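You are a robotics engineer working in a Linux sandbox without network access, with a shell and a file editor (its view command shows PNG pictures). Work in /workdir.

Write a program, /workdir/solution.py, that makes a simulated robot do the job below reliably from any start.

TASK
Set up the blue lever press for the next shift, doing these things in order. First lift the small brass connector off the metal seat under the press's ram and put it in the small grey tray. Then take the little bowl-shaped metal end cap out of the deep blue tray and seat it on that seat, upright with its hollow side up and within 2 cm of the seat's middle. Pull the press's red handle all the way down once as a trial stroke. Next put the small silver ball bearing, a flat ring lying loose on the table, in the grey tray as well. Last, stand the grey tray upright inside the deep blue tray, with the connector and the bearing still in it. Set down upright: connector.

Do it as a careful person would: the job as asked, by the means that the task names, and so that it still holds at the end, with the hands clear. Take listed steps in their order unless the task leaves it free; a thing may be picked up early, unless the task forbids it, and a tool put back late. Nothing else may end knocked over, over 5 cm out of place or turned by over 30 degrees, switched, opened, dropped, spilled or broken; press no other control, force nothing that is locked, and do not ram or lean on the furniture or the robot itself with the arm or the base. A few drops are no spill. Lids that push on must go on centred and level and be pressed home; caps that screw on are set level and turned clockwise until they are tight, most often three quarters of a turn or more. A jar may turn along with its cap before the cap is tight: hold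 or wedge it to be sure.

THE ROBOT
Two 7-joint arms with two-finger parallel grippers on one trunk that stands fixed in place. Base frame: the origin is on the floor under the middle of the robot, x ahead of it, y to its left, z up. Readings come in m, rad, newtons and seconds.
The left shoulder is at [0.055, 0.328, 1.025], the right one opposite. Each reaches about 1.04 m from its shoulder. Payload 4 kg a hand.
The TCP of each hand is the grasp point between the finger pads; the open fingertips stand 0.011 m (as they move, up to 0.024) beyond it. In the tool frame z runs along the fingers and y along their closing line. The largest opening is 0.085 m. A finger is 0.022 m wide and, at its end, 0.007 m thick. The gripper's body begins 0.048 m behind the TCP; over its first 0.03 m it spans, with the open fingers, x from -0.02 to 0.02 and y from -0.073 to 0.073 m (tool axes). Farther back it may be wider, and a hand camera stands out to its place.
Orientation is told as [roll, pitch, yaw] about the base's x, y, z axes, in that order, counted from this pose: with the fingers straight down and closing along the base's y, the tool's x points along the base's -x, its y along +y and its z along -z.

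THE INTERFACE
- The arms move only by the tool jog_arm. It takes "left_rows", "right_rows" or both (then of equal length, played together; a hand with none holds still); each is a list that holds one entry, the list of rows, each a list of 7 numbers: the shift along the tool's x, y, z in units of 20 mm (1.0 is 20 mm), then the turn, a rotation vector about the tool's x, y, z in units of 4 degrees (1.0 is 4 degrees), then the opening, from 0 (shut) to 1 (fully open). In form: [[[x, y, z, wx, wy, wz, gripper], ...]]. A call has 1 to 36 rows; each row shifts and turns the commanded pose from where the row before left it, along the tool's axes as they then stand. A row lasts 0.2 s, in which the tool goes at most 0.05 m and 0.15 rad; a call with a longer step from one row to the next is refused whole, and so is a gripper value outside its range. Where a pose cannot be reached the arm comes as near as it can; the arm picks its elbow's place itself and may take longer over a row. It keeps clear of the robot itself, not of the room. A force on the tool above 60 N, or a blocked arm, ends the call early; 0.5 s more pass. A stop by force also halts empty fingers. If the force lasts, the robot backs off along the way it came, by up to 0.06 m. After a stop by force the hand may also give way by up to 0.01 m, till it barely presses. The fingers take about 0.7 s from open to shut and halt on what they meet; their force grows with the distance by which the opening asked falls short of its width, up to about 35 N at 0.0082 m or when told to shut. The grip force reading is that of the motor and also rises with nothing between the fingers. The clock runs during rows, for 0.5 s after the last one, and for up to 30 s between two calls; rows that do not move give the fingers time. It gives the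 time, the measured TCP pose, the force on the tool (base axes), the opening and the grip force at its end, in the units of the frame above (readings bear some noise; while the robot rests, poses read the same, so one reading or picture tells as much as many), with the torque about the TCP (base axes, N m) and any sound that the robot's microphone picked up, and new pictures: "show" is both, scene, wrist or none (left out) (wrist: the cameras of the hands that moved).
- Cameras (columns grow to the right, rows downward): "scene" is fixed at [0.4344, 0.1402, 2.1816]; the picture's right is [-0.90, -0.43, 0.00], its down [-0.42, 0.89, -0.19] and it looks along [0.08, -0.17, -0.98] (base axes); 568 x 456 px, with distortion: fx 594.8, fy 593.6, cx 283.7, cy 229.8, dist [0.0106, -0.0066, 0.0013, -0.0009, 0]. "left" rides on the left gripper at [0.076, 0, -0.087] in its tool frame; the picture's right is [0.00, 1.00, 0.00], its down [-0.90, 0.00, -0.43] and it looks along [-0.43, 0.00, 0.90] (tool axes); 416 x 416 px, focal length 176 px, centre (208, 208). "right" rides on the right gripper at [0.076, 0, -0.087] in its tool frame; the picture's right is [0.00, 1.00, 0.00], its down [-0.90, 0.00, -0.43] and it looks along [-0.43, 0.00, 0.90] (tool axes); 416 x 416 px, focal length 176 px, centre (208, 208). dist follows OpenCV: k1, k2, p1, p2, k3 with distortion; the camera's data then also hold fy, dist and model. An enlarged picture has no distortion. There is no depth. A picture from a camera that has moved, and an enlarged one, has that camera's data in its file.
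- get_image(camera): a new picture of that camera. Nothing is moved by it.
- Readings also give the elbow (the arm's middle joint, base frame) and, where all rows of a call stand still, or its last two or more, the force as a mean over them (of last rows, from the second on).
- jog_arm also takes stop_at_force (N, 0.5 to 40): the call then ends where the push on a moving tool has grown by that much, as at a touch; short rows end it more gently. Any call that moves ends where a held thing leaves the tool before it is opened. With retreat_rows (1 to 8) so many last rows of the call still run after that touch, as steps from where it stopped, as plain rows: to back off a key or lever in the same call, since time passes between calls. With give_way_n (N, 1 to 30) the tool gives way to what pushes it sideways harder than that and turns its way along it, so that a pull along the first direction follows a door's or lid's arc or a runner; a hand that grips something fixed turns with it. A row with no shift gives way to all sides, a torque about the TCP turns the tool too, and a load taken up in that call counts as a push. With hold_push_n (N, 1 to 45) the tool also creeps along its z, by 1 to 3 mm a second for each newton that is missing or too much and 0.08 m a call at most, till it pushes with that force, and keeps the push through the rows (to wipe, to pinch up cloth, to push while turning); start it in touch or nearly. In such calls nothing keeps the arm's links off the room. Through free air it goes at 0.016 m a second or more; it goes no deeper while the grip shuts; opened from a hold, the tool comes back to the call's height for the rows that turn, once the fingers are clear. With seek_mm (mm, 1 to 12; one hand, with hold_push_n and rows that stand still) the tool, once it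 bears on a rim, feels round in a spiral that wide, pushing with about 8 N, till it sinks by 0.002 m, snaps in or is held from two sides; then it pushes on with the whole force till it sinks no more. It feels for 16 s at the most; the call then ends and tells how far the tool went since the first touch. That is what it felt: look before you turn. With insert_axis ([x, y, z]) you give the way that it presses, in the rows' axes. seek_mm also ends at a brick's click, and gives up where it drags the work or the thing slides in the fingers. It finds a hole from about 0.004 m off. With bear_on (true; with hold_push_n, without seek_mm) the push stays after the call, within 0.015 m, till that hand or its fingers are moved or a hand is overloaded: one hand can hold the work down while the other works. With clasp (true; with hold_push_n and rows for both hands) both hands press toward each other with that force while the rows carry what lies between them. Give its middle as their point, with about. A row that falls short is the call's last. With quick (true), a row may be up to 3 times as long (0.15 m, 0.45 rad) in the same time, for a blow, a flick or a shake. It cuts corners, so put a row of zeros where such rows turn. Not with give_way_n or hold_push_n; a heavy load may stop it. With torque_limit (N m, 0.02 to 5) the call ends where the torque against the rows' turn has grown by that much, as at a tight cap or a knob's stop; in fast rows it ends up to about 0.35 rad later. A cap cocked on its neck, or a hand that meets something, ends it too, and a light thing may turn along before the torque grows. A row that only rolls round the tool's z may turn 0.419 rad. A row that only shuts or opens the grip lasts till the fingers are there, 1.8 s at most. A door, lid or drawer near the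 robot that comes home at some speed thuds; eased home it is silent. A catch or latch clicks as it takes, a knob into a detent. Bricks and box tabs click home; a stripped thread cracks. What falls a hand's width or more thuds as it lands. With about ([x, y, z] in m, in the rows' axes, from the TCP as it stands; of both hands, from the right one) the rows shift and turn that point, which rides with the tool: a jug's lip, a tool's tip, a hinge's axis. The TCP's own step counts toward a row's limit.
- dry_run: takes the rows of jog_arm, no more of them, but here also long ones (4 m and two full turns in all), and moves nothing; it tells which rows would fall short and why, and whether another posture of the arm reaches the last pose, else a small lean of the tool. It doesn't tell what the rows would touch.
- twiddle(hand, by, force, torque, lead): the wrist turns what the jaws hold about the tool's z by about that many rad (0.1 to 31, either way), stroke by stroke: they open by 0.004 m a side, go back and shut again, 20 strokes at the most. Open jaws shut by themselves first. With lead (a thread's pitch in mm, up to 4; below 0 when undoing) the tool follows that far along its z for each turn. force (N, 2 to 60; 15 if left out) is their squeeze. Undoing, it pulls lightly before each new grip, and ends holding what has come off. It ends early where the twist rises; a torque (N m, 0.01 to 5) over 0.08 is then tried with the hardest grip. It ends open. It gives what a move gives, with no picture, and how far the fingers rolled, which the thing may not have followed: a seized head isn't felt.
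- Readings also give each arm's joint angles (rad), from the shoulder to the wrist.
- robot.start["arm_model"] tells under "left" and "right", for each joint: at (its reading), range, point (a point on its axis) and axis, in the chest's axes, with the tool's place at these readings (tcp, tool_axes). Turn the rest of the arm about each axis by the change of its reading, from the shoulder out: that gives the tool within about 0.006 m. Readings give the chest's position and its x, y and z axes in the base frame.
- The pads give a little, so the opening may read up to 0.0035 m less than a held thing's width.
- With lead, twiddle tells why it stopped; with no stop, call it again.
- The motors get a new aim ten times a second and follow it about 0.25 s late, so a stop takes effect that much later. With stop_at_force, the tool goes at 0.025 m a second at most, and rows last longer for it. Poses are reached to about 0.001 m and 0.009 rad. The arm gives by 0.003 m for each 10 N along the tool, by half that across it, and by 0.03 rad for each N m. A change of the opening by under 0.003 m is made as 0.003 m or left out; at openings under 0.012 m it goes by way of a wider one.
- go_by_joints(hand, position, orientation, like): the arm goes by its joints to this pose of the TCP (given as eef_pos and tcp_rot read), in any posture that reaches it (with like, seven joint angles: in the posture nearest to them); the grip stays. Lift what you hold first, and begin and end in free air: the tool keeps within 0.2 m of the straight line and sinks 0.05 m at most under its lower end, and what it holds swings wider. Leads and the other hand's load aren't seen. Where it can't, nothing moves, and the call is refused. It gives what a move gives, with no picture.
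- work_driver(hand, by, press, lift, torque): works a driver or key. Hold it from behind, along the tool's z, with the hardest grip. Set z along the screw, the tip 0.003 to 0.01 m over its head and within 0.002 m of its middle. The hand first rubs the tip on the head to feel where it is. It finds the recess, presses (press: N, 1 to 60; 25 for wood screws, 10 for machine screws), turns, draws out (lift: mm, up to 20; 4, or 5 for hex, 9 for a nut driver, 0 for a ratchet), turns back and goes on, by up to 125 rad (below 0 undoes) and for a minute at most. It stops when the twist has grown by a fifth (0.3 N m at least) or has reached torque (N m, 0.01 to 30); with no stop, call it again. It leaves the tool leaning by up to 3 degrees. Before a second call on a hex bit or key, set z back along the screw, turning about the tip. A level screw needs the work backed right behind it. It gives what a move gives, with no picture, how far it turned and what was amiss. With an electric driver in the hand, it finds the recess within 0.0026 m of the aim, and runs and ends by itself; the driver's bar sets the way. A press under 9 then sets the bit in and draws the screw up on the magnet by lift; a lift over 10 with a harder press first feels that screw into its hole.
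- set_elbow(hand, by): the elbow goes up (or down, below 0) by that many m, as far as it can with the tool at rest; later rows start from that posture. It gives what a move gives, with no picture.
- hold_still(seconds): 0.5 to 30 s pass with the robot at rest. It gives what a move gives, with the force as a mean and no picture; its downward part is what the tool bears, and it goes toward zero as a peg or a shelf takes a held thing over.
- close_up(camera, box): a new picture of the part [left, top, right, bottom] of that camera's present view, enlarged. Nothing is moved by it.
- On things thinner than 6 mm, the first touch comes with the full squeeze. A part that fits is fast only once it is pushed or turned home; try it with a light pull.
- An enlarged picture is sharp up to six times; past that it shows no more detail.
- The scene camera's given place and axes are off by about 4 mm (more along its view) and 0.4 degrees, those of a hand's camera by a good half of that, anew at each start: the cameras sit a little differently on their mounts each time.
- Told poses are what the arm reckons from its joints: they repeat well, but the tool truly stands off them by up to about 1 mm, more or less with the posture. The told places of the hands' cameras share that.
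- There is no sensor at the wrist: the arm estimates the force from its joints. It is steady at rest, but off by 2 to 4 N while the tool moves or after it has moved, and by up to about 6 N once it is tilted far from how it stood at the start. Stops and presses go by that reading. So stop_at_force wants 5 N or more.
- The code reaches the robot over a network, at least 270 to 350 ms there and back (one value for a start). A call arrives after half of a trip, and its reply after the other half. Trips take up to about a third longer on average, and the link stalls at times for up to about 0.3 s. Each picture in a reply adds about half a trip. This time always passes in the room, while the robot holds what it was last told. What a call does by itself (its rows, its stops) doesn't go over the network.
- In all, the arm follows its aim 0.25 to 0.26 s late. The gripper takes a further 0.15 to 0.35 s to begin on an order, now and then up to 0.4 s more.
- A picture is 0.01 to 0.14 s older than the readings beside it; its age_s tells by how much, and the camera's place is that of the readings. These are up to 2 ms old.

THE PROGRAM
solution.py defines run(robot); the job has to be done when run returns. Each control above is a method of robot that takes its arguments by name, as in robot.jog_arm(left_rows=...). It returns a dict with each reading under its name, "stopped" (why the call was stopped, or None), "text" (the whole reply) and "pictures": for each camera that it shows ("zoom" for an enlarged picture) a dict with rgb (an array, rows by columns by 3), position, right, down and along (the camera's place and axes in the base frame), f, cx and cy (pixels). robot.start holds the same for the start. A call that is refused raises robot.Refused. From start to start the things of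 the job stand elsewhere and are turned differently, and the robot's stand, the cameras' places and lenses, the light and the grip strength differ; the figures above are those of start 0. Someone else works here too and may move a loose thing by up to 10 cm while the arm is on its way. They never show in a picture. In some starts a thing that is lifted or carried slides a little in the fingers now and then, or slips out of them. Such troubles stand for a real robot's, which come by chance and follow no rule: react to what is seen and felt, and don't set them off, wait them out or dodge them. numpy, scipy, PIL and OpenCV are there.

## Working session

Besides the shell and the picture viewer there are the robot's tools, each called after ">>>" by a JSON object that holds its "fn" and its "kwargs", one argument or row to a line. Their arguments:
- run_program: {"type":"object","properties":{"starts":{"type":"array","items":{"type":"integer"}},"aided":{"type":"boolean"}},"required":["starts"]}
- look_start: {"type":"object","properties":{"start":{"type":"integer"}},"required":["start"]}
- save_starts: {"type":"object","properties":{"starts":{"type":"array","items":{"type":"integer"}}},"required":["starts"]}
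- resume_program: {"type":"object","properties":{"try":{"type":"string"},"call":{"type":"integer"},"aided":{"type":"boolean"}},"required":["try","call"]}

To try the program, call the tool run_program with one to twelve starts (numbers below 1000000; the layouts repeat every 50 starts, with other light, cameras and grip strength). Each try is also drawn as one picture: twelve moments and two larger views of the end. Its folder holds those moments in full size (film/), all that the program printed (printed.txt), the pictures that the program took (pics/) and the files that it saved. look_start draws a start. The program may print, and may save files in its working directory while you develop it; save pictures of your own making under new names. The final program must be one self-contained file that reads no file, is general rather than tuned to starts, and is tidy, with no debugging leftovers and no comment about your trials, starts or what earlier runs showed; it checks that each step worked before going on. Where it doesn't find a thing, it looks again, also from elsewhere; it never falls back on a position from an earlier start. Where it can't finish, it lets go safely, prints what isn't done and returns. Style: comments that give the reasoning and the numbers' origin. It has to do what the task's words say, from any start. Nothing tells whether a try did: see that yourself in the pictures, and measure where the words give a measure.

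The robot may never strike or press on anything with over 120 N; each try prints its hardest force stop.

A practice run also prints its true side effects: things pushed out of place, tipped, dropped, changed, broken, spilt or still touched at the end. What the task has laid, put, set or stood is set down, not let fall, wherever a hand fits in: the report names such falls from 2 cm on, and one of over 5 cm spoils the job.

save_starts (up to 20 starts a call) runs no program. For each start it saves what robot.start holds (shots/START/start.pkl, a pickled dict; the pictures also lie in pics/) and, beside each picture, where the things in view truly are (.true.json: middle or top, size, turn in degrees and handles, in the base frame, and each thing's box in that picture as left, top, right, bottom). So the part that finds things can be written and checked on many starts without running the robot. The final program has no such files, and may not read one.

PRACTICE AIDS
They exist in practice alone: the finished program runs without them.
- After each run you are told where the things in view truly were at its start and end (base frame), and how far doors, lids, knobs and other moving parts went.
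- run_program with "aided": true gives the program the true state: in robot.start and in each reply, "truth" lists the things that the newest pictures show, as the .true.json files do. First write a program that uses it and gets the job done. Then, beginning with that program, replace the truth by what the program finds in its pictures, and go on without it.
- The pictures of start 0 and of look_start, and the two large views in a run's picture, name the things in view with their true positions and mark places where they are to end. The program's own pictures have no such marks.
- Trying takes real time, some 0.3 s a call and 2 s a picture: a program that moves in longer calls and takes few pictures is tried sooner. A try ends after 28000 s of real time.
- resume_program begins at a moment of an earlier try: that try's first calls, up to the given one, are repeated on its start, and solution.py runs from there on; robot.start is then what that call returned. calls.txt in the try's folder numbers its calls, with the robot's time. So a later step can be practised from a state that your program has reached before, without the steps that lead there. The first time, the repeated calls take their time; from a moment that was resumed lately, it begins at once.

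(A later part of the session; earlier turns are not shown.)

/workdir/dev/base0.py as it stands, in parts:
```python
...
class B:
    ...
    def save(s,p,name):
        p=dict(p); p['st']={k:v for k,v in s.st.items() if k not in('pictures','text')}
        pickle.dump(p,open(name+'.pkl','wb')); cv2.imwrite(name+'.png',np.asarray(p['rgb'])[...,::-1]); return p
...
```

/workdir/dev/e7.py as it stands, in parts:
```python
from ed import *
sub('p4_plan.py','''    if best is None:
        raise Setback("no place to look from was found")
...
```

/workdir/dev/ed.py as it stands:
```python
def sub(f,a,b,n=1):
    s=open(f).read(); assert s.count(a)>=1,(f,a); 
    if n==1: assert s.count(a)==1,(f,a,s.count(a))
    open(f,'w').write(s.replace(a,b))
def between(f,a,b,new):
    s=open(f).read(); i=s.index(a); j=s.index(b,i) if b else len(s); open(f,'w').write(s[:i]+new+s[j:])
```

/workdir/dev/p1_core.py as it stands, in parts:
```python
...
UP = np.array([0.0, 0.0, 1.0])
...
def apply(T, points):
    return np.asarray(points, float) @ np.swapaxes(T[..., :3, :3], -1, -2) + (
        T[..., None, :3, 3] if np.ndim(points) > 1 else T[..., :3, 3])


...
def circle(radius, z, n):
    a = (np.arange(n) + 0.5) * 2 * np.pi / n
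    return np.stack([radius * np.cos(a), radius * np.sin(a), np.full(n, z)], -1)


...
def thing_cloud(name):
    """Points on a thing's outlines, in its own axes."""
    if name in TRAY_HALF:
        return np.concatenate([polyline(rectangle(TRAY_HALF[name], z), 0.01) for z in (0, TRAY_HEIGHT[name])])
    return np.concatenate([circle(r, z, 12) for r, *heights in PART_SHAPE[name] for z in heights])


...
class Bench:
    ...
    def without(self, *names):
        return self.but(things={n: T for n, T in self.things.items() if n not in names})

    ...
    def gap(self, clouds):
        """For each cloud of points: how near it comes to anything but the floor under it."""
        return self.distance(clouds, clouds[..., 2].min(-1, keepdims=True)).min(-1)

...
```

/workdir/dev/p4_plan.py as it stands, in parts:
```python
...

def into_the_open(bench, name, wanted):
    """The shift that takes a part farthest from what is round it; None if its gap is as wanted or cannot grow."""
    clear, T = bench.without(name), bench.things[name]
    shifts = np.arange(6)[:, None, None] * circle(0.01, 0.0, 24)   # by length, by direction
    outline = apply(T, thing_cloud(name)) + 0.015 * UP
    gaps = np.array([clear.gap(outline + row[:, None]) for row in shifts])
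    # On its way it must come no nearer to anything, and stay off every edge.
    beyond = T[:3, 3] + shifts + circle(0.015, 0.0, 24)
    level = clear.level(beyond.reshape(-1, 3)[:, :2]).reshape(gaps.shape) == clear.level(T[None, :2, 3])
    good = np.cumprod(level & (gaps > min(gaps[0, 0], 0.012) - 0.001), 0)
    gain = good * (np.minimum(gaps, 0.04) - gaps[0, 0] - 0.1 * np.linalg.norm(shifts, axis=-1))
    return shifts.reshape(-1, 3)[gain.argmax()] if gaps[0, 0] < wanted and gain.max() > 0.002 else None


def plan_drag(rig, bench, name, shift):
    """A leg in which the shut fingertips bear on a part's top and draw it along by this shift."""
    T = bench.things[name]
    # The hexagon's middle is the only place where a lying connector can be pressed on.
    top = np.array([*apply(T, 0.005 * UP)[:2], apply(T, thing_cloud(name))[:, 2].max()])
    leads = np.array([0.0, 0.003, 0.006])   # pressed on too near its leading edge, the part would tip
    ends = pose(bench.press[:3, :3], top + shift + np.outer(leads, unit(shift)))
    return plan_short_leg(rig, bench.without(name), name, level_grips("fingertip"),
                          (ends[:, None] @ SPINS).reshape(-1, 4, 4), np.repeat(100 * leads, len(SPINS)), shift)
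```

```bash
cd /workdir/dev; cat p5_job.py
```

```text
# ---------------------------------------------------------------------------
# The job.
# ---------------------------------------------------------------------------
STEPS = {"connector": "the connector stands in the grey tray", "cap": "the cap is on the seat",
         "stroke": "the trial stroke is made", "bearing": "the bearing is in the grey tray",
         "grey": "the grey tray stands in the blue one"}
HOME = {"connector": "grey", "bearing": "grey", "grey": "blue", "cap": "seat"}
# The least score at which a fit counts as the thing; one in plain view scores 0.45 to 0.75.
SURE = {"press": 0.4, "seat": 0.25, "blue": 0.38, "grey": 0.32, "cap": 0.28, "bearing": 0.28, "connector": 0.3}
MOST_SLIDES = 4        # tries at sliding a part before it is taken, or left, as it lies
CRAMPED = 7.5          # the cost of a leg above which a part is first drawn into the open
MOVED_BY = 0.12        # someone may move a thing by 10 cm
CAP_CENTRED = 0.0025   # its play in the pocket; farther off it may lie on the rim
CAP_SEATED = 0.012     # the 2 cm that are asked, less what the scene camera may be off


class Job:
    def __init__(self, robot):
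        self.rig = Rig(robot)
        self.eyes = Eyes(self.rig)
        self.bench = None
        self.held = None        # (name, hand, grip) while something is carried
        self.doubted = {"cap", "bearing"}   # things to be looked for before the next plan
        self.missing = set()    # things that a search has not turned up
        self.fell = set()       # things that slipped and have not been set down by hand since
        self.slides = Counter()   # how often each part has been slid since it was last lifted
        self.pressed = False    # the ram has been down since the cap was last seen or held
        self.stroked = False
        self.tray_handy = False     # the grey tray stands where one leg takes it into the blue one
        self.tray_shifted = False   # it has already been moved once to make way

    # ----- looking ---------------------------------------------------------
    def seat(self):
        return self.bench.press[:3, 3] + SEAT_Z * UP

    def record(self, name, T):
        """Notes a new pose; what lies in a tray has gone along with it."""
        if name in TRAY_HALF and name in self.bench.things:
            change = T @ np.linalg.inv(self.bench.things[name])
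            for rider in riders(self.bench, name)[1:]:
                self.record(rider, change @ self.bench.things[rider])
        # A round part is given the press's turn, so that grips square to the press are among those tried.
        round_part = name in PART_SHAPE and upright(T)
        self.bench.things[name] = pose(self.bench.press[:3, :3], T[:3, 3]) if round_part else T

    def around(self, name):
        """The bench without this thing, and without the parts whose places are in doubt."""
        return self.bench.without(*riders(self.bench, name), *self.doubted.intersection(PART_SHAPE))

    def fit(self, view, name, spots, share=1.0):
        """Looks for a thing resting at any of these spots, and records it if it scores this share of SURE."""
        clear = self.around(name)
        spots = np.column_stack([spots[:, :2], clear.level(spots[:, :2])])
        fits = []
        for part in (spots[spots[:, 2] < PLATE_Z], spots[spots[:, 2] >= PLATE_Z]):
            if len(part):
                fits.append(find_thing(view.down_to(part[:, 2].max() + height_of(name), clear), name, part))
        T, score, _ = max(fits, key=lambda fit: fit[1])
        if name in self.bench.things and not (upright(self.bench.things[name]) or T is None or upright(T)):
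            share *= 0.75   # it is known to have fallen, so less proof of that is needed
        if score < share * SURE[name]:
            return False
        if name in TRAY_HALF and name in self.bench.things:   # its two ends look alike
            T = max(alike(name, T), key=lambda same: same[:3, 0] @ self.bench.things[name][:3, 0])
        self.record(name, T)
        return True

    def view(self, camera, centre=None, radius=0.0):
        view = self.eyes.view(camera, centre, radius)
        if self.held:
            name, hand, grip = self.held
            view.hide(apply(self.rig.tool(hand) @ np.linalg.inv(grip.tool), thing_cloud(name)), 0.002)
        return view

    def see(self, camera, name, reach):
        """Whether a thing is seen within reach of its place on record."""
        middle = middle_of(name, self.bench.things[name])
        view = self.view(camera, middle, reach + radius_of(name) + 0.008)
        return self.fit(view, name, disc(middle, reach, SEARCH[name][0]))

    def see_seat(self, camera, reach):
        """Whether a near look shows the seat; the press's place is then corrected by it."""
        press = self.bench.press
        view = self.view(camera, self.seat(), reach + 0.05).down_to(SEAT_Z + SEAT_RIM, self.bench)
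        T, score, _ = search(view, "seat", disc(press[:3, 3], reach, SEARCH["seat"][0]), [pose(press[:3, :3])])
        if score >= SURE["seat"]:
            self.bench.press = T
        return score >= SURE["seat"]

    def peek(self, point):
        """Brings a hand's camera to bear on a point and names it; where neither can, the scene camera has to do."""
        plan = plan_peek(self.rig, self.bench, point)
        if plan is None:
            self.park()
            return "scene"
        hand, joints = plan
        self.rig.go(hand, joints, self.bench)
        self.rig.grip(hand, MAX_OPENING)
        return hand

    def park(self):
        for hand in sorted(HANDS, key=lambda hand: -self.rig.tool(hand)[2, 3]):   # the upper hand first
            self.rig.park(hand, self.bench)

    def hunt(self, name, near=None):
        """Searches the whole table, with the scene camera first and a hand's where that cannot see."""
        self.park()
        clear = self.around(name)
        spots = apply(clear.press, grid(*(np.arange(a, b, SEARCH[name][0]) for a, b in TABLE_SPAN.T), [0.0]))
        spots[:, 2] = clear.level(spots[:, :2])
        whole = self.view("scene")
        if name in PART_SHAPE:   # too small to be sure of in the whole picture
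            spots = spots[clear.distance(spots + 0.006 * UP, spots[:, 2]) > 0.005]
        elif self.fit(whole, name, spots):
            return
        near = spots.mean(0) if near is None else near
        from_above = whole.down_to(TABLE_Z + 0.02, clear).shows(spots) & (name in PART_SHAPE)
        unseen = np.ones(len(spots), bool)
        for _ in range(24):
            spot = spots[(np.linalg.norm(spots - near, axis=1) + 0.4 * ~from_above + 9 * ~unseen).argmin()]
            apart = np.linalg.norm(spots - spot, axis=1)
            if from_above[apart.argmin()]:
                self.park()
                camera, view = "scene", self.view("scene", spot, 0.16)
                from_above &= apart > 0.14
            else:
                camera = self.peek(spot)
                view = self.view(camera)
                unseen &= apart > (0.04 if camera in HANDS else 0.12)
            # A likely match in the wide picture has to be borne out by an enlarged one.
            likely = self.fit(view, name, spots[apart < 0.2], 0.8 if name in PART_SHAPE else 1.0)
            if likely and self.see(camera, name, 0.02):
                return
            unseen &= ~(view.down_to(TABLE_Z + 0.02, clear).shows(spots, 0.015) & (apart < 0.2))
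            if not unseen.any():
                break
        raise Setback(f"the {name} was not found")

    def check_trays(self):
        """Looks with the scene camera whether a tray has been moved, and then puts its record right."""
        whole, moved = self.view("scene"), False
        for name in [n for n in TRAY_HALF if not (self.held and self.held[0] == n)]:
            before = self.bench.things[name]
            clear = self.bench.without(*riders(self.bench, name))
            T, score, seen = polish(whole.down_to(before[2, 3] + height_of(name), clear), name, before, 0.004)
            if seen > 0.5 and (score < SURE[name] or np.linalg.norm(T[:3, 3] - before[:3, 3]) > 0.014):
                moved |= self.fit(whole, name, disc(before[:3, 3], MOVED_BY, SEARCH[name][0]))
        if moved:
            raise Setback("a tray has been moved")

    def survey(self):
        """Finds the press, the trays and the connector."""
        for hand in HANDS:   # this leads away from the table, so it needs no knowledge of it
            self.rig.swing(hand, [self.rig.parked[hand]])
        for view in (self.view("scene"), *(self.eyes.first[hand] for hand in HANDS)):
            press, score, _ = find_press(view)
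            if score >= SURE["press"]:
                break
        else:
            raise Setback("the press was not found")
        self.bench = Bench(press)
        for name in TRAY_HALF:
            self.hunt(name)
        # The scene camera may be 15 mm off, but alike for all things: the seat tells by how much.
        for _ in range(3):
            camera = self.peek(self.seat())
            if self.see_seat(camera, 0.03):
                break
            self.bench.spurned += [self.rig.tool(hand) for hand in HANDS]
        else:
            raise Setback("the seat was not seen")
        shift = self.bench.press[:3, 3] - press[:3, 3]
        self.eyes.scene_shift += shift
        self.bench.things = {name: shifted(T, shift) for name, T in self.bench.things.items()}
        self.record("connector", pose(p=self.seat()))
        if not self.see(camera, "connector", 0.03):
            self.doubted.add("connector")

    def find(self, name):
        """Makes sure of where a thing is now."""
        things, under_ram = self.bench.things, name == "cap" and self.pressed
        if name not in things:
            self.hunt(name, things["blue"][:3, 3] if name == "cap" else None)
        elif not (under_ram or self.see("scene", name, 0.015)):
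            self.hunt(name, things[name][:3, 3])
        # Only a near look tells whether the cap is centred, or has gone up with the ram.
        if under_ram or name == "cap" and not self.stroked and off_seat(self.bench) < SEAT_HALF:
            camera = self.peek(self.seat())
            self.see_seat(camera, 0.008)
            things[name][2, 3] = SEAT_Z
            self.pressed = not self.see(camera, name, CAP_SEATED) and under_ram
            if self.pressed:
                self.record(name, shifted(self.bench.press, HANGING_Z * UP))

    def follow(self, hand, name):
        """Looks at a thing from the hand.  Returns the small correction to its pose on record."""
        if name == "seat":   # it is fixed, so if it is hidden now the last look still holds
            before = self.seat()
            self.see_seat(hand, 0.008)
            return pose(p=self.seat() - before)
        before = self.bench.things[name]
        if not (self.see(hand, name, 0.015) or self.see(hand, name, MOVED_BY)):
            middle = middle_of(name, before)
            if name in PART_SHAPE:
                view = self.view(hand).down_to(middle[2], self.around(name))
                if not view.shows(middle[None], 0.005):
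                    return np.eye(4)   # a wall or a finger is in the way, so the last look has to do
            self.doubted.add(name)
            raise Setback(f"the {name} is not where it was")
        change = self.bench.things[name] @ np.linalg.inv(before)
        outline = apply(before, thing_cloud(name))
        if np.linalg.norm(apply(change, outline) - outline, axis=1).max() > 0.015:
            raise Setback(f"the {name} has been moved")
        return change

    def in_hand(self):
        """The grip as the hand's camera sees it, since the thing may have slid between the fingers."""
        name, hand, grip = self.held
        tool = self.rig.tool(hand)
        guess = tool @ np.linalg.inv(grip.tool)
        view = self.eyes.view(hand, guess[:3, 3], radius_of(name) + 0.012)
        T, score, _ = search(view, name, disc(guess[:3, 3], 0.010, SEARCH[name][0]), [pose(guess[:3, :3])])
        # Its size in the picture tells how far along the line of sight it is.
        sight = T[:3, 3] + height_of(name) * UP - view.origin
        T, score, _ = max((polish(view, name, shifted(T, sight * drop / -sight[2]), 0.0)
                           for drop in np.arange(-0.002, 0.0071, 0.001)), key=lambda fit: fit[1])
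        return np.linalg.inv(T) @ tool if score > SURE[name] else grip.tool

    def done(self, step):
        """Whether the record shows this step done."""
        if step == "stroke":
            return self.stroked
        T = self.bench.things.get(step)
        if T is None or not upright(T) or (self.held and self.held[0] == step):
            return False
        if step == "cap":   # if sliding has not centred it, it is left where it is
            within = CAP_SEATED if self.stroked or self.slides[step] >= MOST_SLIDES else CAP_CENTRED
            return off_seat(self.bench) < within and not hangs(self.bench, step)
        return lies_in(self.bench, step, HOME[step]) and step not in self.fell

    # ----- handling --------------------------------------------------------
    def holds(self, hand, width):
        # The pads give, so the opening reads up to 3.5 mm less than the thing's width.
        return -0.0045 < self.rig.opening(hand) - width < 0.003

    def reach_for(self, name, leg, landmark):
        """Brings the open fingers round a thing, with a look at the landmark from afar and one from near by."""
        rig, hand, tool, bite = self.rig, leg.hand, leg.approach[-1], leg.grip.bite
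        rig.grip(hand, max(bite.wide, 0.05))   # wide enough for the camera to see past the fingers
        rig.go(hand, leg.joints, self.bench)
        self.check_trays()
        for gap in (LOOK_GAP, 0.0):
            tool = self.follow(hand, landmark) @ tool
            around = self.bench if name == "grey" else self.bench.without(name)
            if around.room(tool[None], bite.wide)[0] < TIGHT_ROOM / 2:
                raise Setback(f"the grip on the {name} is too cramped")
            if gap:
                rig.grip(hand, bite.wide)
                rig.move(hand, backed_off(self.bench, tool, gap), step=0.012)
        if rig.blocked(hand, backed_off(self.bench, tool, 0.01), 8, 0.005) or rig.blocked(hand, tool, 8, 0.003):
            self.give_up_grip(name, tool, f"the fingers met something on the way to the {name}")
        return tool

    def give_up_grip(self, name, tool, why):
        self.doubted.add(name)
        self.bench.spurned.append(tool)
        raise Setback(why)

    def take(self, name, leg):
        """Grips a thing, checks the grip by its width, and lifts it a little."""
        rig, hand = self.rig, leg.hand
        tool = self.reach_for(name, leg, "seat" if hangs(self.bench, name) else name)
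        short = (self.bench.things[name] - tool @ np.linalg.inv(leg.grip.tool))[:3, 3]
        if name == "bearing" and np.linalg.norm(short) > 0.003:   # the fingers have come down clear of a wall
            rig.blocked(hand, shifted(tool, short), 6, 0.001)
        rig.grip(hand, 0.0)
        self.pressed &= name != "cap"
        if not self.holds(hand, leg.grip.bite.width):
            self.give_up_grip(name, tool, f"the grip on the {name} missed")
        self.held = (name, hand, leg.grip)
        if name == "grey":   # the grip says which of its two like ends is which
            self.bench.things[name] = tool @ np.linalg.inv(leg.grip.tool)
        rig.move(hand, shifted(tool, leg.carry[0][:3, 3] - leg.approach[-1][:3, 3]), step=0.003)

    def put(self, name, leg):
        """Carries the held thing to its place, looks at that place, and lowers the thing till it touches."""
        rig, hand, tool, bite = self.rig, leg.hand, leg.carry[-1], leg.grip.bite
        goal = tool @ np.linalg.inv(leg.grip.tool)
        rig.move(hand, *leg.carry[1:-2], step=0.015)
        self.check_trays()
        if leg.final:
            goal = self.follow(hand, HOME[name]) @ goal
        tool = goal @ (self.in_hand() if leg.final and name in ("cap", "grey") else leg.grip.tool)
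        above = backed_off(self.bench, tool, 0.01)
        if in_press(self.bench, tool):
            rig.move(hand, above, step=0.008)
        else:
            rig.move(hand, shifted(above, (rig.aim[hand][2, 3] - above[2, 3]) * UP))
        # The force reading wanders by a few newtons, so a touch counts only when it comes twice.
        for goal_now, step in ((above, 0.005), (shifted(tool, -0.003 * UP), 0.0015)):
            if rig.feel(hand, goal_now, 6, step) and (rig.aim[hand][2, 3] < tool[2, 3] + 0.001
                                                       or rig.feel(hand, goal_now, 6, 0.0015)):
                break
        if rig.tool(hand)[2, 3] > tool[2, 3] + 0.012:
            raise Setback(f"something is in the way of the {name}")
        if not self.holds(hand, bite.width):
            raise Setback(f"the {name} slipped")
        self.let_go(name, leg, goal)

    def let_go(self, name, leg, T):
        """Leaves a thing at the pose T, and looks whether it has stayed there."""
        rig, hand = self.rig, leg.hand
        rig.grip(hand, leg.grip.bite.loose)
        self.held = None
        self.fell.discard(name)
        self.record(name, T)
        self.doubted.update(riders(self.bench, name))
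        drift = rig.aim[hand][:3, 3] - leg.carry[-1][:3, 3]
        rig.move(hand, *[shifted(corner, drift) for corner in leg.retreat], step=0.012)
        rig.grip(hand, 0.07)   # so that the camera sees past the fingers
        if name == "cap" and off_seat(self.bench) < SEAT_HALF:
            self.follow(hand, "seat")
        self.doubted -= {n for n in riders(self.bench, name) if self.see(hand, n, 0.025)}

    def slide(self, name, leg):
        """Draws a part a short way along under the shut fingertips."""
        rig, hand, shift = self.rig, leg.hand, (leg.carry[-1] - leg.approach[-1])[:3, 3]
        tool = self.reach_for(name, leg, "seat" if name == "cap" and off_seat(self.bench) < SEAT_HALF else name)
        self.doubted.add(name)
        # The arm gives by 0.3 mm a newton, so 2 mm past the touch keeps up a push of 6 N.
        rig.blocked(hand, shifted(tool, -0.014 * UP), 6, 0.001)
        rig.play(hand, [shifted(rig.aim[hand], -0.002 * UP)])
        rig.feel(hand, shifted(rig.aim[hand], shift), 20, 0.002)
        self.let_go(name, leg, shifted(self.bench.things[name], shift))

    def withdraw(self):
        """After a setback: notes whether the load is lost, and brings the hands out into the open."""
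        rig = self.rig
        if self.held and not self.holds(self.held[1], self.held[2].bite.width):
            name, hand, grip = self.held
            T = rig.tool(hand) @ np.linalg.inv(grip.tool)
            floor = self.around(name).level(T[None, :2, 3])[0]
            self.record(name, standing(place_of(T), floor))
            self.doubted.update(riders(self.bench, name))
            if T[2, 3] > floor + 0.015:   # what has fallen into a tray is taken again and set down by hand
                self.fell.add(name)
            self.held = None
        for hand in HANDS:
            rig.aim[hand] = rig.tool(hand)
            if self.held and self.held[1] == hand:
                continue
            if rig.asked[hand] == 0.0:
                rig.grip(hand, rig.opening(hand) + 0.01)
            if self.bench.room(rig.aim[hand][None], rig.asked[hand])[0] < SWING_ROOM:
                way = functools.partial(way_out, self.bench, rig.aim[hand], rig.asked[hand], None, SWING_ROOM, 0.0)
                rig.move(hand, *(way() or way(tight=-np.inf) or [rig.aim[hand]]), step=0.012)

    def stroke(self):
        """Pulls the handle down to its stop and leads it back."""
        rig, bench = self.rig, self.bench
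        stroke, fork = plan_stripping(rig, bench) or (plan_stroke(rig, bench), None)
        if stroke is None:
            raise Setback("no way to pull the handle was found")
        hand, joints, style = stroke[1:]
        helper = TWIN[hand]

        def arc(*degrees):
            return stroke_poses(bench.press, *style, LEVER_REST + np.radians(np.arange(*degrees)))

        def swept():
            x, _, z = apply(np.linalg.inv(bench.press) @ rig.tool(hand), 0.006 * UP) - PIVOT
            return np.degrees(np.arctan2(-x, z) - LEVER_REST)

        if fork:
            rig.grip(helper, 0.07)
            rig.go(helper, fork[0], bench)
            waiting, over = rig.aim[helper], self.follow(helper, "seat") @ fork[1]
            self.follow(helper, "cap")
            rig.grip(helper, FORK)
            bench = bench.but(guest=rig.as_guest(helper, rig.joints(helper)))
        rig.grip(hand, MAX_OPENING)
        rig.go(hand, joints, bench)
        rig.move(hand, arc(0, 1)[0], step=0.012)
        try:
            rig.grip(hand, 0.0)
            if not self.holds(hand, 2 * HANDLE_RADIUS):
                raise Setback("the grip on the handle missed")
            self.pressed = True
            self.doubted.add("cap")
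            # The ram reaches the cap at about 70 degrees; from there the hand feels for the stop.
            if not rig.play(hand, arc(2, 69, 2)):
                for _ in range(3):   # friction in the cap may feel like the stop
                    rig.play(hand, arc(swept() + 0.5, 84, 0.5), stop_at_force=18)
                    if swept() > np.degrees(LEVER_SWEEP) - 0.4:
                        break
            # The ram bottoms at 76 degrees, or at 74 in a cap that is off centre by its play.
            self.stroked = swept() > 73 and self.holds(hand, 2 * HANDLE_RADIUS)
            if fork:
                rig.move(helper, backed_off(bench, over, 0.01), step=0.008)
                rig.feel(helper, over, 6, 0.002)
        finally:
            # The lever is sprung: it is led back up, not let fly, and slowly while the ram leaves the cap.
            if self.holds(hand, 2 * HANDLE_RADIUS):
                back = arc(0, max(swept(), 0.1), 0.5)[::-1]
                rig.play(hand, np.concatenate([back[:20], back[20::5], back[-1:]]))
            rig.grip(hand, MAX_OPENING)
            rig.move(hand, rig.aim[hand] @ pose(p=-0.10 * UP), step=0.012)
        if fork:
            rig.move(helper, backed_off(bench, over, 0.01), waiting, step=0.008)
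        rig.park(hand, bench)
        if not self.stroked:
            raise Setback("the handle did not go all the way down")

    # ----- deciding --------------------------------------------------------
    def next_leg(self, step):
        """The thing that has to be moved next for this step, and the leg for it (None if there is none)."""
        rig, bench = self.rig, self.bench
        if self.held:   # it is set down on the table if it is not its turn, or its place has to be searched for
            name = self.held[0]
            return name, plan_transfer(rig, bench, name, self.held[1:], name != step or HOME[name] in self.doubted)
        if hangs(bench, step):
            return step, plan_unhanging(rig, bench)
        if not self.tray_handy:   # if the grey tray needs a stop on its way, it makes that leg while it is empty
            leg = plan_transfer(rig, bench, "grey")
            if leg and not leg.final:
                return "grey", leg
            self.tray_handy = True
        return step, plan_transfer(rig, bench, step)

    def sliding_leg(self, name, leg):
        """A leg that slides a part, where that is called for instead of the lifting leg; else None."""
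        bench, T = self.bench, self.bench.things[name]
        if self.held or name not in PART_SHAPE or hangs(bench, name) or self.slides[name] >= MOST_SLIDES:
            return None
        if name == "cap" and upright(T) and off_seat(bench) < SEAT_HALF:   # there the rim hides its flange
            return plan_drag(self.rig, bench, name, self.seat() - T[:3, 3])
        # An upright connector is tall enough to be gripped anywhere, and would only tip.
        # The table's mat holds a part more firmly than the fingertips do; a tray's floor does not.
        slides = (name != "connector" or not upright(T)) and bench.level(T[None, :2, 3])[0] > TABLE_Z
        if not slides or leg and leg.cost < CRAMPED:
            return None
        shift = into_the_open(bench, name, 0.015 if leg else 0.04)
        return None if shift is None else plan_drag(self.rig, bench, name, shift)

    def move_for(self, step):
        """Makes the next leg that this step calls for."""
        name, leg = self.next_leg(step)
        sliding = self.sliding_leg(name, leg)
        if sliding:
            self.slides[name] += 1
            return self.slide(name, sliding)
        if leg is None and HOME[name] == "grey" and not (self.held or self.tray_shifted):
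            self.tray_shifted = True   # it may do with the tray elsewhere
            name, leg = "grey", plan_transfer(self.rig, self.bench, "grey", must_stop=True)
        if leg is None:
            self.doubted.add(name)
            self.fell.discard(name)   # if it fell into its place and cannot be taken again, it stays there
            raise Setback(f"no way to move the {name} was found")
        self.slides[name] = 0
        if not self.held:
            self.take(name, leg)
        if len(leg.carry) > 1:   # off the ram the cap is only drawn; its carry is planned from there
            self.put(name, leg)
            self.tray_shifted &= name == "grey"

    def open_steps(self):
        return [step for step in STEPS if self.bench is None or not self.done(step)]

    def advance(self):
        """Does one piece of the first open step.  Returns whether there was any."""
        if self.bench is None or "connector" not in self.bench.things:
            self.survey()
        for name in [n for n in (*TRAY_HALF, *PART_SHAPE) if n in self.doubted and not self.held]:
            # A missing part may lie under another one, so the steps before its own are done first.
            earlier = itertools.takewhile(name.__ne__, STEPS)
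            if not (name in PART_SHAPE and name in self.missing and not all(map(self.done, earlier))):
                self.missing.add(name)
                self.find(name)
                self.missing.remove(name)
                self.doubted.remove(name)
        steps = self.open_steps()
        if not steps:
            return False
        if steps[0] == "stroke" and not self.held:
            self.stroke()
        else:
            self.move_for(steps[0])
        return True

    def work(self):
        """Goes on until a last look at everything, with the hands away, shows the job done."""
        setbacks, upset, checked = Counter(), False, False
        for _ in range(80):
            try:
                if upset:
                    upset = False
                    self.withdraw()
                if self.advance():
                    checked = False
                elif checked:
                    return
                else:
                    self.park()
                    self.doubted.update(HOME)
                    checked = True
            except (Setback, self.rig.robot.Refused) as why:
                print(f"{why}; looking again")
                upset = self.bench is not None
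                setbacks[str(why)] += 1
                if setbacks[str(why)] > 5:
                    return

    def leave(self):
        """Sets down whatever is still held, and takes the hands away."""
        self.withdraw()
        if self.held:
            _, hand, grip = self.held
            self.rig.blocked(hand, shifted(self.rig.aim[hand], (TABLE_Z - self.rig.aim[hand][2, 3]) * UP), 6, 0.004)
            self.rig.grip(hand, grip.bite.loose)
            self.held = None
            self.withdraw()
        self.park()


def run(robot):
    job = Job(robot)
    job.work()
    missing = [STEPS[step] for step in STEPS if step in job.open_steps() or step in job.doubted]
    try:
        if job.bench:
            job.leave()
    except (Setback, robot.Refused) as why:
        print(f"the hands could not be taken away: {why}")
    print("Not done, or not confirmed: " + "; ".join(missing) if missing else "The press is set up.")
```

```bash
cd /workdir/dev; cat t_corner.py; cat t_47.py; cat mk.sh; cat ed.py; cat t_mc.py; nproc
```

```text
from t_mc import *
import t_mc
def case(s,name,lying,k):
    rng=t_mc.rng=np.random.default_rng([s,k]); rig,B=setup(s); J=Dry(rig,B); th=B.things
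    for n in PART_SHAPE: J.record(n,th[n])
    L=plan_transfer(rig,B,'grey')
    if L and not L.final: J.put('grey',L)
    if name!='connector': J.record('connector',th['grey']@pose(p=[0,0.022,TRAY_FLOOR]))
    if name=='bearing': J.record('cap',shifted(B.press,SEAT_Z*UP)); J.stroked=True
    r={'cap':0.024,'bearing':0.011,'connector':0.02}[name]
    sg=np.array([(1,1),(1,-1),(-1,1),(-1,-1)][k%4]); xy=sg*(TRAY_HALF['blue']-TRAY_RIM-r-rng.uniform(-0.003,0.008,2))
    T=th['blue']@standing([*xy,rng.uniform(0,7)],TRAY_FLOOR); J.record(name,T@FALLEN[name] if lying else T); J.fell.add(name)
    t0=time.time(); ok='LOOP'
    for _ in range(10):
        if J.done(name): ok='ok'; break
        try: J.move_for(name)
        except Setback: ok='FAIL'; break
    print(s,k,name,'L' if lying else 'U',(xy*1e3).round(),' '.join(J.log),ok,'%.0fs'%(time.time()-t0),flush=True)
if __name__=='__main__':
    for a in sys.argv[3:]:
        s,*ks=map(int,a.split(','))
        for k in ks or range(4): case(s,sys.argv[1],sys.argv[2]=='L',k)
from t_mc import *
rig,B=setup(47); J=Dry(rig,B)
for n in PART_SHAPE: J.record(n,B.things[n])
J.record('connector',pose(p=[0.693,0.212,0.757])); J.record('cap',pose(p=[0.519,-0.066,0.757]))
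print(apply(np.linalg.inv(B.things['blue']),B.things['cap'][:3,3]))
sh=into_the_open(B,'cap',0.04); print('shift',sh)
for k in (1,0.6,0.4,0.2):
    L=plan_drag(rig,B,'cap',sh*k); print(k,L and (L.hand,np.degrees(np.arccos(-L.carry[0][2,2])).round(),round(L.cost,1)))
T=B.things['cap']; top=T[:3,3]+0.016*UP; clear=B.without('cap')
for g in level_grips('fingertip'):
    o='lean %2.0f %s'%(np.degrees(np.arccos(-g.tool[2,2])),'u' if g.tool[2,0]>1e-3 else 'd')
    for lead in (0,0.006,0.012):
        tools=pose(B.press[:3,:3],top+lead*unit(sh))@SPINS@g.tool; r=clear.room(tools,0.0); i=r.argmax()
        o+=' | lead %.0f room %.1f head %.0f  after %s'%(lead*1e3,r[i]*1e3,np.degrees(np.arctan2(tools[i,1,2],tools[i,0,2])),(clear.room(shifted(tools[i],np.outer([.4,1],sh)),0.0)*1e3).round())
    print(o)
#!/bin/bash
cd /workdir/dev
if [ "$1" = final ]; then cat p[0-9]_*.py > ../solution.py; else cat p[0-9]_*.py x_debug.py > ../solution.py; fi
python -c "import ast;ast.parse(open('/workdir/solution.py').read())" && wc -l ../solution.py
def sub(f,a,b,n=1):
    s=open(f).read(); assert s.count(a)>=1,(f,a); 
    if n==1: assert s.count(a)==1,(f,a,s.count(a))
    open(f,'w').write(s.replace(a,b))
def between(f,a,b,new):
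    s=open(f).read(); i=s.index(a); j=s.index(b,i) if b else len(s); open(f,'w').write(s[:i]+new+s[j:])
from t_plan import *
class Dry(Job):
    def __init__(s,rig,B):
        s.rig=rig; s.bench=B; s.held=None; s.doubted=set(); s.missing=set(); s.fell=set(); s.slides=Counter(); s.pressed=False
        s.stroked=False; s.tray_handy=True; s.tray_shifted=False; s.log=[]
    def take(s,name,leg): s.log.append(desc(name,leg).split(' ')[0]+'%s%.0f'%(leg.hand[0],leg.cost))
    def put(s,name,leg):
        g=leg.carry[-1]@np.linalg.inv(leg.grip.tool)
        if name=='cap' and 0.3<g[2,2]<0.9: g=pose(p=[*(g[:2,3]-0.01*unit(g[:2,2])),PLATE_Z])
        s.record(name,g); s.fell.discard(name)
    def slide(s,name,leg):
        d=(leg.carry[-1]-leg.approach[-1])[:3,3]; s.log.append('slide%.0f'%(np.linalg.norm(d)*1e3)); s.record(name,shifted(s.bench.things[name],d+[*rng.normal(0,0.002,2),0]))
    def stroke(s): s.stroked=True
    def find(s,n): pass
def rand_in(B,name,T0,half,z,lying):
    for _ in range(2000 if half[0]!=0.07 else 30):
        T=T0@standing([*(rng.uniform(-1,1,2)*half),rng.uniform(0,7)],z); T=T@FALLEN[name] if lying else T
        c=B.without(name); pts=apply(T,thing_cloud(name))
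        lv=c.level(pts[:,:2])
        if c.gap(pts+0.004*UP)>0.001 and np.all(np.abs(lv-(T0[2,3]+z))<1e-4) and c.on_table(pts,0.02).all(): return T
def scenario(s,kind):
    rig,B=setup(s); J=Dry(rig,B); th=B.things
    for n in PART_SHAPE: J.record(n,th[n])
    L=plan_transfer(rig,B,'grey')
    if L and not L.final: J.put('grey',L)
    name,where,lying=kind.split('-'); lying=lying=='L'
    def placed(n):
        if n=='cap': J.record(n,shifted(B.press,SEAT_Z*UP)); J.stroked=True
        else: J.record(n,th['grey']@pose(p=[0,0.022*(n=='connector'),TRAY_FLOOR]))
    if name!='connector': placed('connector')
    if name=='bearing' or where=='grey2': placed('cap')
    if where=='grey2': J.record('bearing',rand_in(B.without('connector'),'bearing',th['grey'],TRAY_HALF['grey'],TRAY_FLOOR,False)); where='grey'
    if where in TRAY_HALF: T=rand_in(B,name,th[where],TRAY_HALF[where],TRAY_FLOOR,lying)
    elif where=='plate': T=rand_in(B,name,B.press@pose(p=[-0.045,0,0]),np.array([0.045,0.12]),PLATE_Z,lying)
    elif where=='seat': T=B.press@standing([*rng.uniform(-.008,.008,2),rng.uniform(0,7)],SEAT_Z)@FALLEN[name]
    else:
        a,b={'connector':(B.press,th['grey']),'cap':(th['blue'],B.press),'bearing':(th['bearing'],th['grey'])}[name]; T=None
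        while T is None:
            u=rng.uniform(); T=rand_in(B,name,pose(p=(a[:3,3]*u+b[:3,3]*(1-u))*[1,1,0]),np.array([0.07,0.07]),TABLE_Z,lying)
    J.record(name,T); J.fell.add(name)
    ref=th[where] if where in TRAY_HALF else B.press; loc=np.linalg.inv(ref)@T
    info='%2d %-18s at %s dir %s:'%(s,kind,(apply(np.linalg.inv(ref),middle_of(name,T))[:2]*1e3).round(),loc[:2,2].round(1)); t0=time.time(); ok='LOOP'
    for k in range(10):
        if J.done(name): ok='ok'; break
        try: J.move_for(name)
        except Setback as e: ok='ok(stays)' if J.done(name) else 'FAIL'; break
    print(info,' '.join(J.log),ok,'%.0fs'%(time.time()-t0),flush=True)
if __name__=='__main__':
    seed,n=int(sys.argv[1]),int(sys.argv[2])
    for i in range(n):
        for j,kind in enumerate(sys.argv[3:]):
            if os.environ.get('ONLY') and '%d,%d'%(i,j) not in os.environ['ONLY'].split(): continue
            rng=np.random.default_rng([seed,i,j]); print('%d:%d,%d'%(seed,i,j),end=' '); scenario(int(rng.integers(30)),kind)
2
```

```bash
cd /workdir; cat > dev/endmont.py <<'E'
import sys,glob
from PIL import Image, ImageDraw
dirs=sorted(glob.glob('/workdir/runs/%s_start*'%sys.argv[1]))
S=190
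W=Image.new('RGB',(S*8,S*((len(dirs)+1)//2)))
for i,d in enumerate(dirs):
    ps=sorted(glob.glob(d+'/pics/*_zoom.png'))[-4:]
    for j,p in enumerate(ps):
        im=Image.open(p).convert('RGB').resize((S,S))
        ImageDraw.Draw(im).text((2,2),d.split('start')[-1],fill=(255,255,0))
        W.paste(im,((i%2)*4*S+j*S,(i//2)*S))
W.save('/workdir/m.png')
E
python dev/endmont.py 044; ls runs/044_start47
```

```text
calls.txt
film
film.png
pics
printed.txt
solution.py
```

View /workdir/m.png

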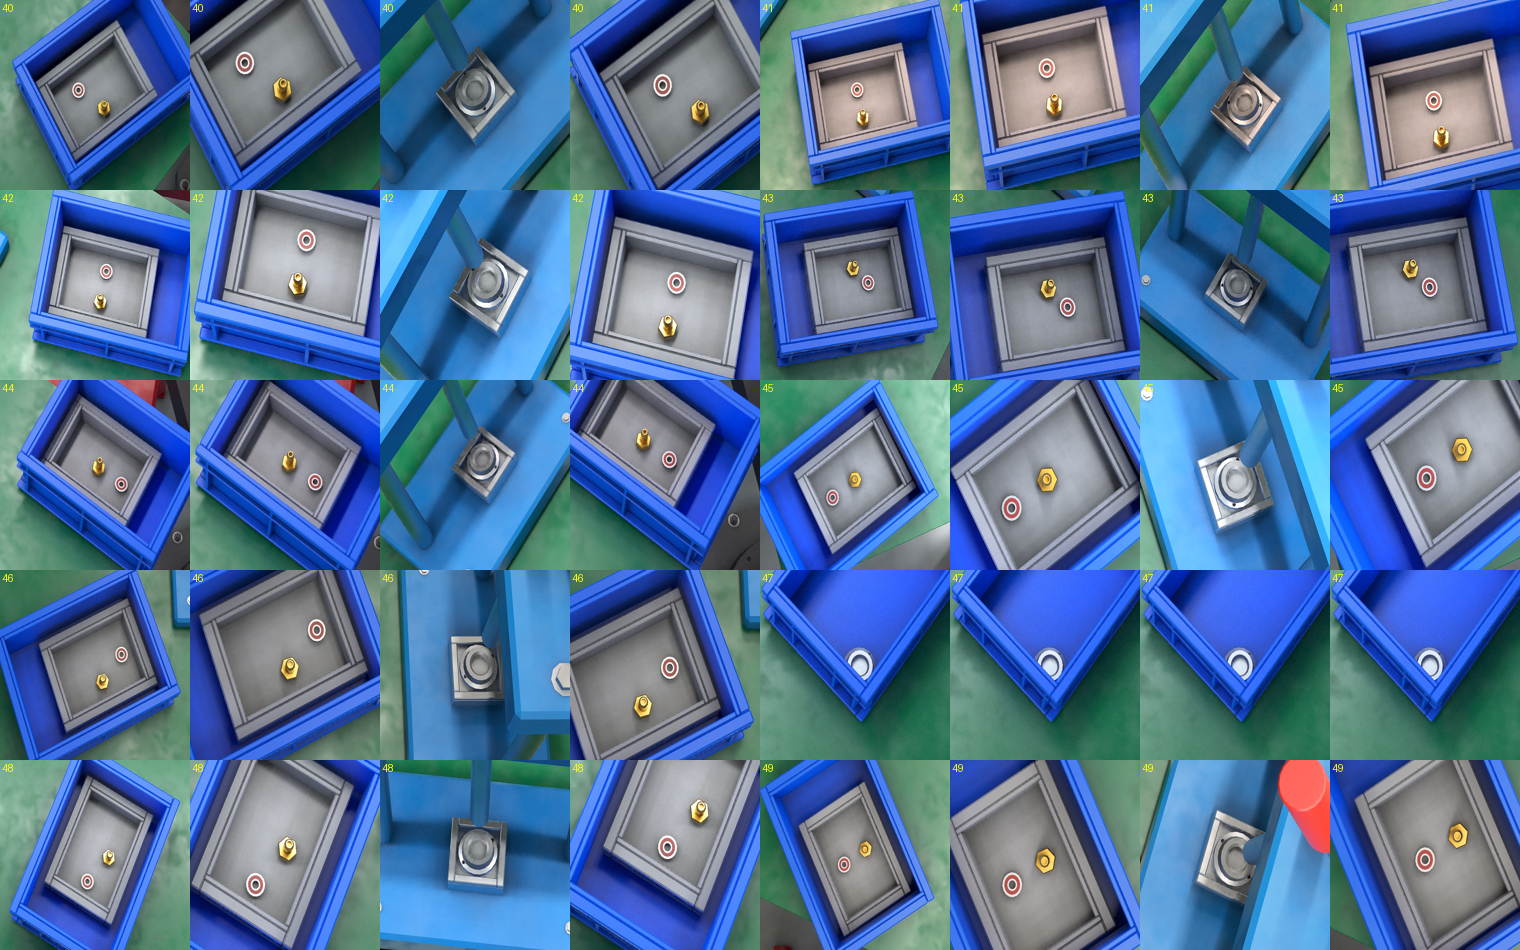

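```bash
cd /workdir/dev; cat > e8.py <<'E'
from ed import *
between('p4_plan.py','def into_the_open(','def plan_drag(','''def into_the_open(bench, name, wanted):
    """Shifts that take a part away from what is round it, the best first; none if its gap is as wanted."""
    clear, T = bench.without(name), bench.things[name]
    shifts = np.arange(6)[:, None, None] * circle(0.01, 0.0, 24)   # by length, by direction
    outline = apply(T, thing_cloud(name)) + 0.015 * UP
    gaps = np.array([clear.gap(outline + row[:, None]) for row in shifts])
    # On its way it must come no nearer to anything, and stay off every edge.
    beyond = T[:3, 3] + shifts + circle(0.015, 0.0, 24)
    level = clear.level(beyond.reshape(-1, 3)[:, :2]).reshape(gaps.shape) == clear.level(T[None, :2, 3])
    good = np.cumprod(level & (gaps > min(gaps[0, 0], 0.012) - 0.001), 0)
    gain = good * (np.minimum(gaps, 0.04) - gaps[0, 0] - 0.1 * np.linalg.norm(shifts, axis=-1))
    # In a corner the hand has to lean, and may have room for a short or slanting pull only.
    while gaps[0, 0] < wanted and gain.max() > 0.002:
        shift = shifts.reshape(-1, 3)[gain.argmax()]
        gain[np.linalg.norm(shifts - shift, axis=-1) < 0.012] = 0.0
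        yield shift


''')
sub('p5_job.py','''        shift = into_the_open(bench, name, 0.015 if leg else 0.04)
        return None if shift is None else plan_drag(self.rig, bench, name, shift)
''','''        shifts = itertools.islice(into_the_open(bench, name, 0.015 if leg else 0.04), 8)
        return next(filter(None, (plan_drag(self.rig, bench, name, shift) for shift in shifts)), None)
''')
E
PYTHONPATH=. python e8.py; cat t_plan.py | head -40; (OMP_NUM_THREADS=1 python t_corner.py cap U 47 31 33 35 37 39 41 > c1.txt &  OMP_NUM_THREADS=1 python t_corner.py cap U 43 45 49 30 32 34 36 > c2.txt; wait); cat c1.txt c2.txt
```

```text
from load import *
class Fake:
    def __init__(s,st): s.start=dict(st)
def setup(s,jit=0):
    T=truth(s); rig=Rig(Fake(start(s)))
    for h in HANDS: rig.state[h+'_joint angles']=rig.parked[h]
    z=dict(connector=SEAT_Z,blue=.75,grey=.75,cap=.757,bearing=.75)
    B=Bench(standing(T['press'])); B.things={n:standing(T[n],z[n]) for n in z}
    return rig,B
def desc(name,L):
    if L is None: return name+' NONE'
    R=L.grip.tool
    return '%s%s w%.0f %s%2.0f%s c%.1f'%(name[:4],'' if L.final else '*',L.grip.bite.width*1e3,L.hand[0],np.degrees(np.arccos(min(1,-R[2,2]))),'u' if R[2,0]>1e-3 else 'd',L.cost)
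def simulate(s,rig,B):
    o='%2d'%s; B=B.without('connector'); B.things['cap']=pose(B.press[:3,:3],B.things['cap'][:3,3])
    for k in range(3):
        t0=time.time(); L=plan_transfer(rig,B,'cap'); o+=' | '+desc('cap',L)+' %.0fs'%(time.time()-t0)
        if L is None: break
        B=B.having('cap',L.carry[-1]@np.linalg.inv(L.grip.tool))
        if L.final: break
    for off in ((0.005,0,0),(0,0.005,0),(0,0,HANGING_Z-SEAT_Z)):
        L=plan_reseating(rig,B.having('cap',B.press@pose(p=np.add(off,SEAT_Z*UP)))); o+=' | '+desc('re',L)
        if L: o+=' h%.0f'%np.degrees(np.arccos(abs(L.carry[-1][:3,1]@B.press[:3,1])))
    print(o,flush=True); return B
if __name__=='__main__':
    for s in map(int,sys.argv[1:]): simulate(s,*setup(s))
47 0 cap U [84. 49.] slide50 cap*r5 capr2 ok 7s
47 1 cap U [ 85. -46.] slide50 cap*l5 capr2 ok 7s
47 2 cap U [-87.  46.] slide50 cap*r5 capr2 ok 7s
47 3 cap U [-90. -50.] slide50 cap*l5 capr2 ok 7s
31 0 cap U [82. 56.] slide50 cap*l5 capr2 ok 8s
31 1 cap U [ 90. -53.] slide50 cap*l5 capr2 ok 7s
31 2 cap U [-87.  50.] slide50 cap*l5 capr2 ok 7s
31 3 cap U [-89. -51.] slide50 cap*r5 capr2 ok 8s
33 0 cap U [87. 51.] slide50 cap*r5 capr2 ok 7s
33 1 cap U [ 92. -51.] slide50 capr4 ok 6s
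33 2 cap U [-90.  56.] slide50 capr5 ok 9s
33 3 cap U [-84. -53.] slide50 cap*r5 capr2 ok 7s
35 0 cap U [88. 52.] slide50 capr5 ok 7s
35 1 cap U [ 82. -55.] slide50 cap*r5 capr2 ok 7s
35 2 cap U [-90.  46.] slide50 cap*r5 capr2 ok 7s
35 3 cap U [-92. -48.] slide50 cap*r5 capr2 ok 7s
37 0 cap U [84. 50.] slide50 cap*r5 capr2 ok 8s
37 1 cap U [ 84. -57.] slide30 cap*r5 capr2 ok 9s
37 2 cap U [-85.  46.] slide50 cap*r5 capr2 ok 6s
37 3 cap U [-85. -49.] slide50 cap*r5 capr2 ok 8s
39 0 cap U [86. 51.] slide50 cap*l5 capr2 ok 7s
39 1 cap U [ 81. -48.] slide50 cap*l5 capr2 ok 7s
39 2 cap U [-89.  48.] slide50 cap*l5 capr2 ok 7s
39 3 cap U [-83. -50.] slide50 cap*l5 capr2 ok 6s
41 0 cap U [82. 49.] slide50 cap*r5 capr2 ok 7s
41 1 cap U [ 85. -49.] slide50 cap*r5 capr2 ok 7s
41 2 cap U [-86.  46.] slide50 cap*r6 capr3 ok 5s
41 3 cap U [-84. -51.] slide50 cap*r6 capr3 ok 6s
43 0 cap U [85. 57.] slide10 slide50 cap*r5 capr2 ok 20s
43 1 cap U [ 82. -55.] slide50 cap*r5 capr2 ok 8s
43 2 cap U [-82.  49.] slide50 cap*r5 capr2 ok 8s
43 3 cap U [-90. -55.] slide50 cap*r5 capr2 ok 7s
45 0 cap U [86. 51.] slide50 cap*r6 capl3 ok 6s
45 1 cap U [ 83. -55.] slide50 cap*r6 capl3 ok 7s
45 2 cap U [-88.  51.] slide50 cap*r6 capl3 ok 7s
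45 3 cap U [-85. -47.] slide50 cap*l6 capl3 ok 7s
49 0 cap U [88. 50.] slide10 slide50 cap*l5 capl2 ok 19s
49 1 cap U [ 88. -54.] slide50 cap*l5 capl2 ok 8s
49 2 cap U [-88.  51.] slide50 capl5 ok 8s
49 3 cap U [-83. -55.] slide50 capl5 ok 8s
30 0 cap U [89. 52.] slide50 cap*r5 capr2 ok 9s
30 1 cap U [ 82. -55.] slide50 cap*r5 capr2 ok 6s
30 2 cap U [-83.  54.] slide50 cap*r5 capr2 ok 7s
30 3 cap U [-89. -47.] slide50 cap*r5 capr2 ok 7s
32 0 cap U [90. 51.] slide50 capr5 ok 6s
32 1 cap U [ 83. -57.] slide30 cap*r5 capr2 ok 7s
32 2 cap U [-84.  55.] slide50 cap*r5 capr2 ok 8s
32 3 cap U [-83. -55.] slide50 cap*r5 capr2 ok 9s
34 0 cap U [92. 47.] slide50 cap*r5 capr2 ok 6s
34 1 cap U [ 83. -50.] slide50 cap*r5 capr2 ok 7s
34 2 cap U [-88.  48.] slide50 cap*r5 capr2 ok 7s
34 3 cap U [-90. -50.] slide50 cap*r5 capr2 ok 7s
36 0 cap U [90. 53.] slide50 cap*r6 capr3 ok 8s
36 1 cap U [ 85. -51.] slide50 cap*r6 capr3 ok 8s
36 2 cap U [-89.  47.] slide50 cap*r6 capr3 ok 7s
36 3 cap U [-88. -52.] slide50 cap*r6 capr3 ok 9s
```

```bash
cd /workdir/dev; export OMP_NUM_THREADS=1; (python t_corner.py cap L 47 31 33 35 > c1.txt;  python t_corner.py connector U 47 31 >> c1.txt ) & (python t_corner.py bearing U 47 31 33 35 > c2.txt;  python t_corner.py connector L 47 31 33 >> c2.txt); wait; cat c1.txt c2.txt
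```

```text
47 0 cap L [84. 49.] slide50 cap*r7 cap*r4 capr3 ok 6s
47 1 cap L [ 85. -46.] slide50 cap*l7 cap*r4 capr3 ok 6s
47 2 cap L [-87.  46.] slide50 cap*r7 cap*r4 capr3 ok 6s
47 3 cap L [-90. -50.] slide50 cap*l7 cap*r4 capr3 ok 6s
31 0 cap L [82. 56.] slide50 cap*l6 cap*r3 capr3 ok 7s
31 1 cap L [ 90. -53.] slide50 cap*r6 cap*r3 capr3 ok 6s
31 2 cap L [-87.  50.] slide50 cap*l6 cap*r3 capr3 ok 6s
31 3 cap L [-89. -51.] slide50 cap*r6 cap*r3 capr3 ok 6s
33 0 cap L [87. 51.] slide50 cap*l6 cap*l3 capr3 ok 8s
33 1 cap L [ 92. -51.] slide50 cap*l6 cap*l3 capr3 ok 9s
33 2 cap L [-90.  56.] slide50 cap*l6 cap*l3 capr3 ok 10s
33 3 cap L [-84. -53.] slide50 cap*l6 cap*l3 capr3 ok 8s
35 0 cap L [88. 52.] slide50 cap*r12 cap*l9 capr3 ok 6s
35 1 cap L [ 82. -55.] slide50 cap*l12 cap*l9 capr3 ok 6s
35 2 cap L [-90.  46.] slide50 cap*l12 cap*l9 capr3 ok 6s
35 3 cap L [-92. -48.] slide50 cap*l12 cap*l9 capr3 ok 6s
47 0 connector U [88. 53.] grey*l6 FAIL 10s
47 1 connector U [ 89. -50.] grey*l6 FAIL 10s
47 2 connector U [-91.  50.] grey*l5 FAIL 11s
47 3 connector U [-94. -54.] grey*l5 FAIL 10s
31 0 connector U [86. 60.] grey*l5 FAIL 11s
31 1 connector U [ 94. -57.] grey*l5 FAIL 11s
31 2 connector U [-91.  54.] grey*l6 FAIL 11s
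31 3 connector U [-93. -55.] grey*l6 FAIL 12s
47 0 bearing U [97. 62.] slide50 bearl3 ok 6s
47 1 bearing U [ 98. -59.] slide30 bear*r7 bearl1 ok 13s
47 2 bearing U [-100.   59.] slide10 slide50 bearl4 ok 17s
47 3 bearing U [-103.  -63.] grey*l5 FAIL 24s
31 0 bearing U [95. 69.] grey*l5 FAIL 24s
31 1 bearing U [103. -66.] grey*l5 FAIL 26s
31 2 bearing U [-100.   63.] slide50 bearl5 ok 13s
31 3 bearing U [-102.  -64.] grey*l6 FAIL 25s
33 0 bearing U [100.  64.] grey*l5 FAIL 24s
33 1 bearing U [105. -64.] grey*l5 FAIL 24s
33 2 bearing U [-103.   69.] grey*l6 FAIL 23s
33 3 bearing U [-97. -66.] grey*l6 FAIL 23s
35 0 bearing U [101.  65.] grey*l6 FAIL 23s
35 1 bearing U [ 95. -68.] grey*l6 FAIL 21s
35 2 bearing U [-103.   59.] grey*l6 FAIL 23s
35 3 bearing U [-105.  -61.] grey*l6 FAIL 23s
47 0 connector L [88. 53.] slide50 conn*l6 conn*r1 connr1 ok 11s
47 1 connector L [ 89. -50.] slide30 conn*l7 conn*l1 connl0 ok 6s
47 2 connector L [-91.  50.] slide40 grey*l6 FAIL 22s
47 3 connector L [-94. -54.] slide10 conn*l6 conn*r1 connr1 ok 15s
31 0 connector L [86. 60.] grey*l5 FAIL 30s
31 1 connector L [ 94. -57.] slide40 grey*l6 FAIL 22s
31 2 connector L [-91.  54.] slide40 grey*l5 FAIL 21s
31 3 connector L [-93. -55.] slide40 conn*l8 conn*l4 connl0 ok 13s
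33 0 connector L [91. 55.] slide40 conn*l12 conn*r2 connr0 ok 11s
33 1 connector L [ 96. -55.] grey*l5 FAIL 30s
33 2 connector L [-94.  60.] slide50 slide30 conn*r5 conn*l3 connr0 ok 27s
33 3 connector L [-88. -57.] grey*l5 FAIL 27s
```

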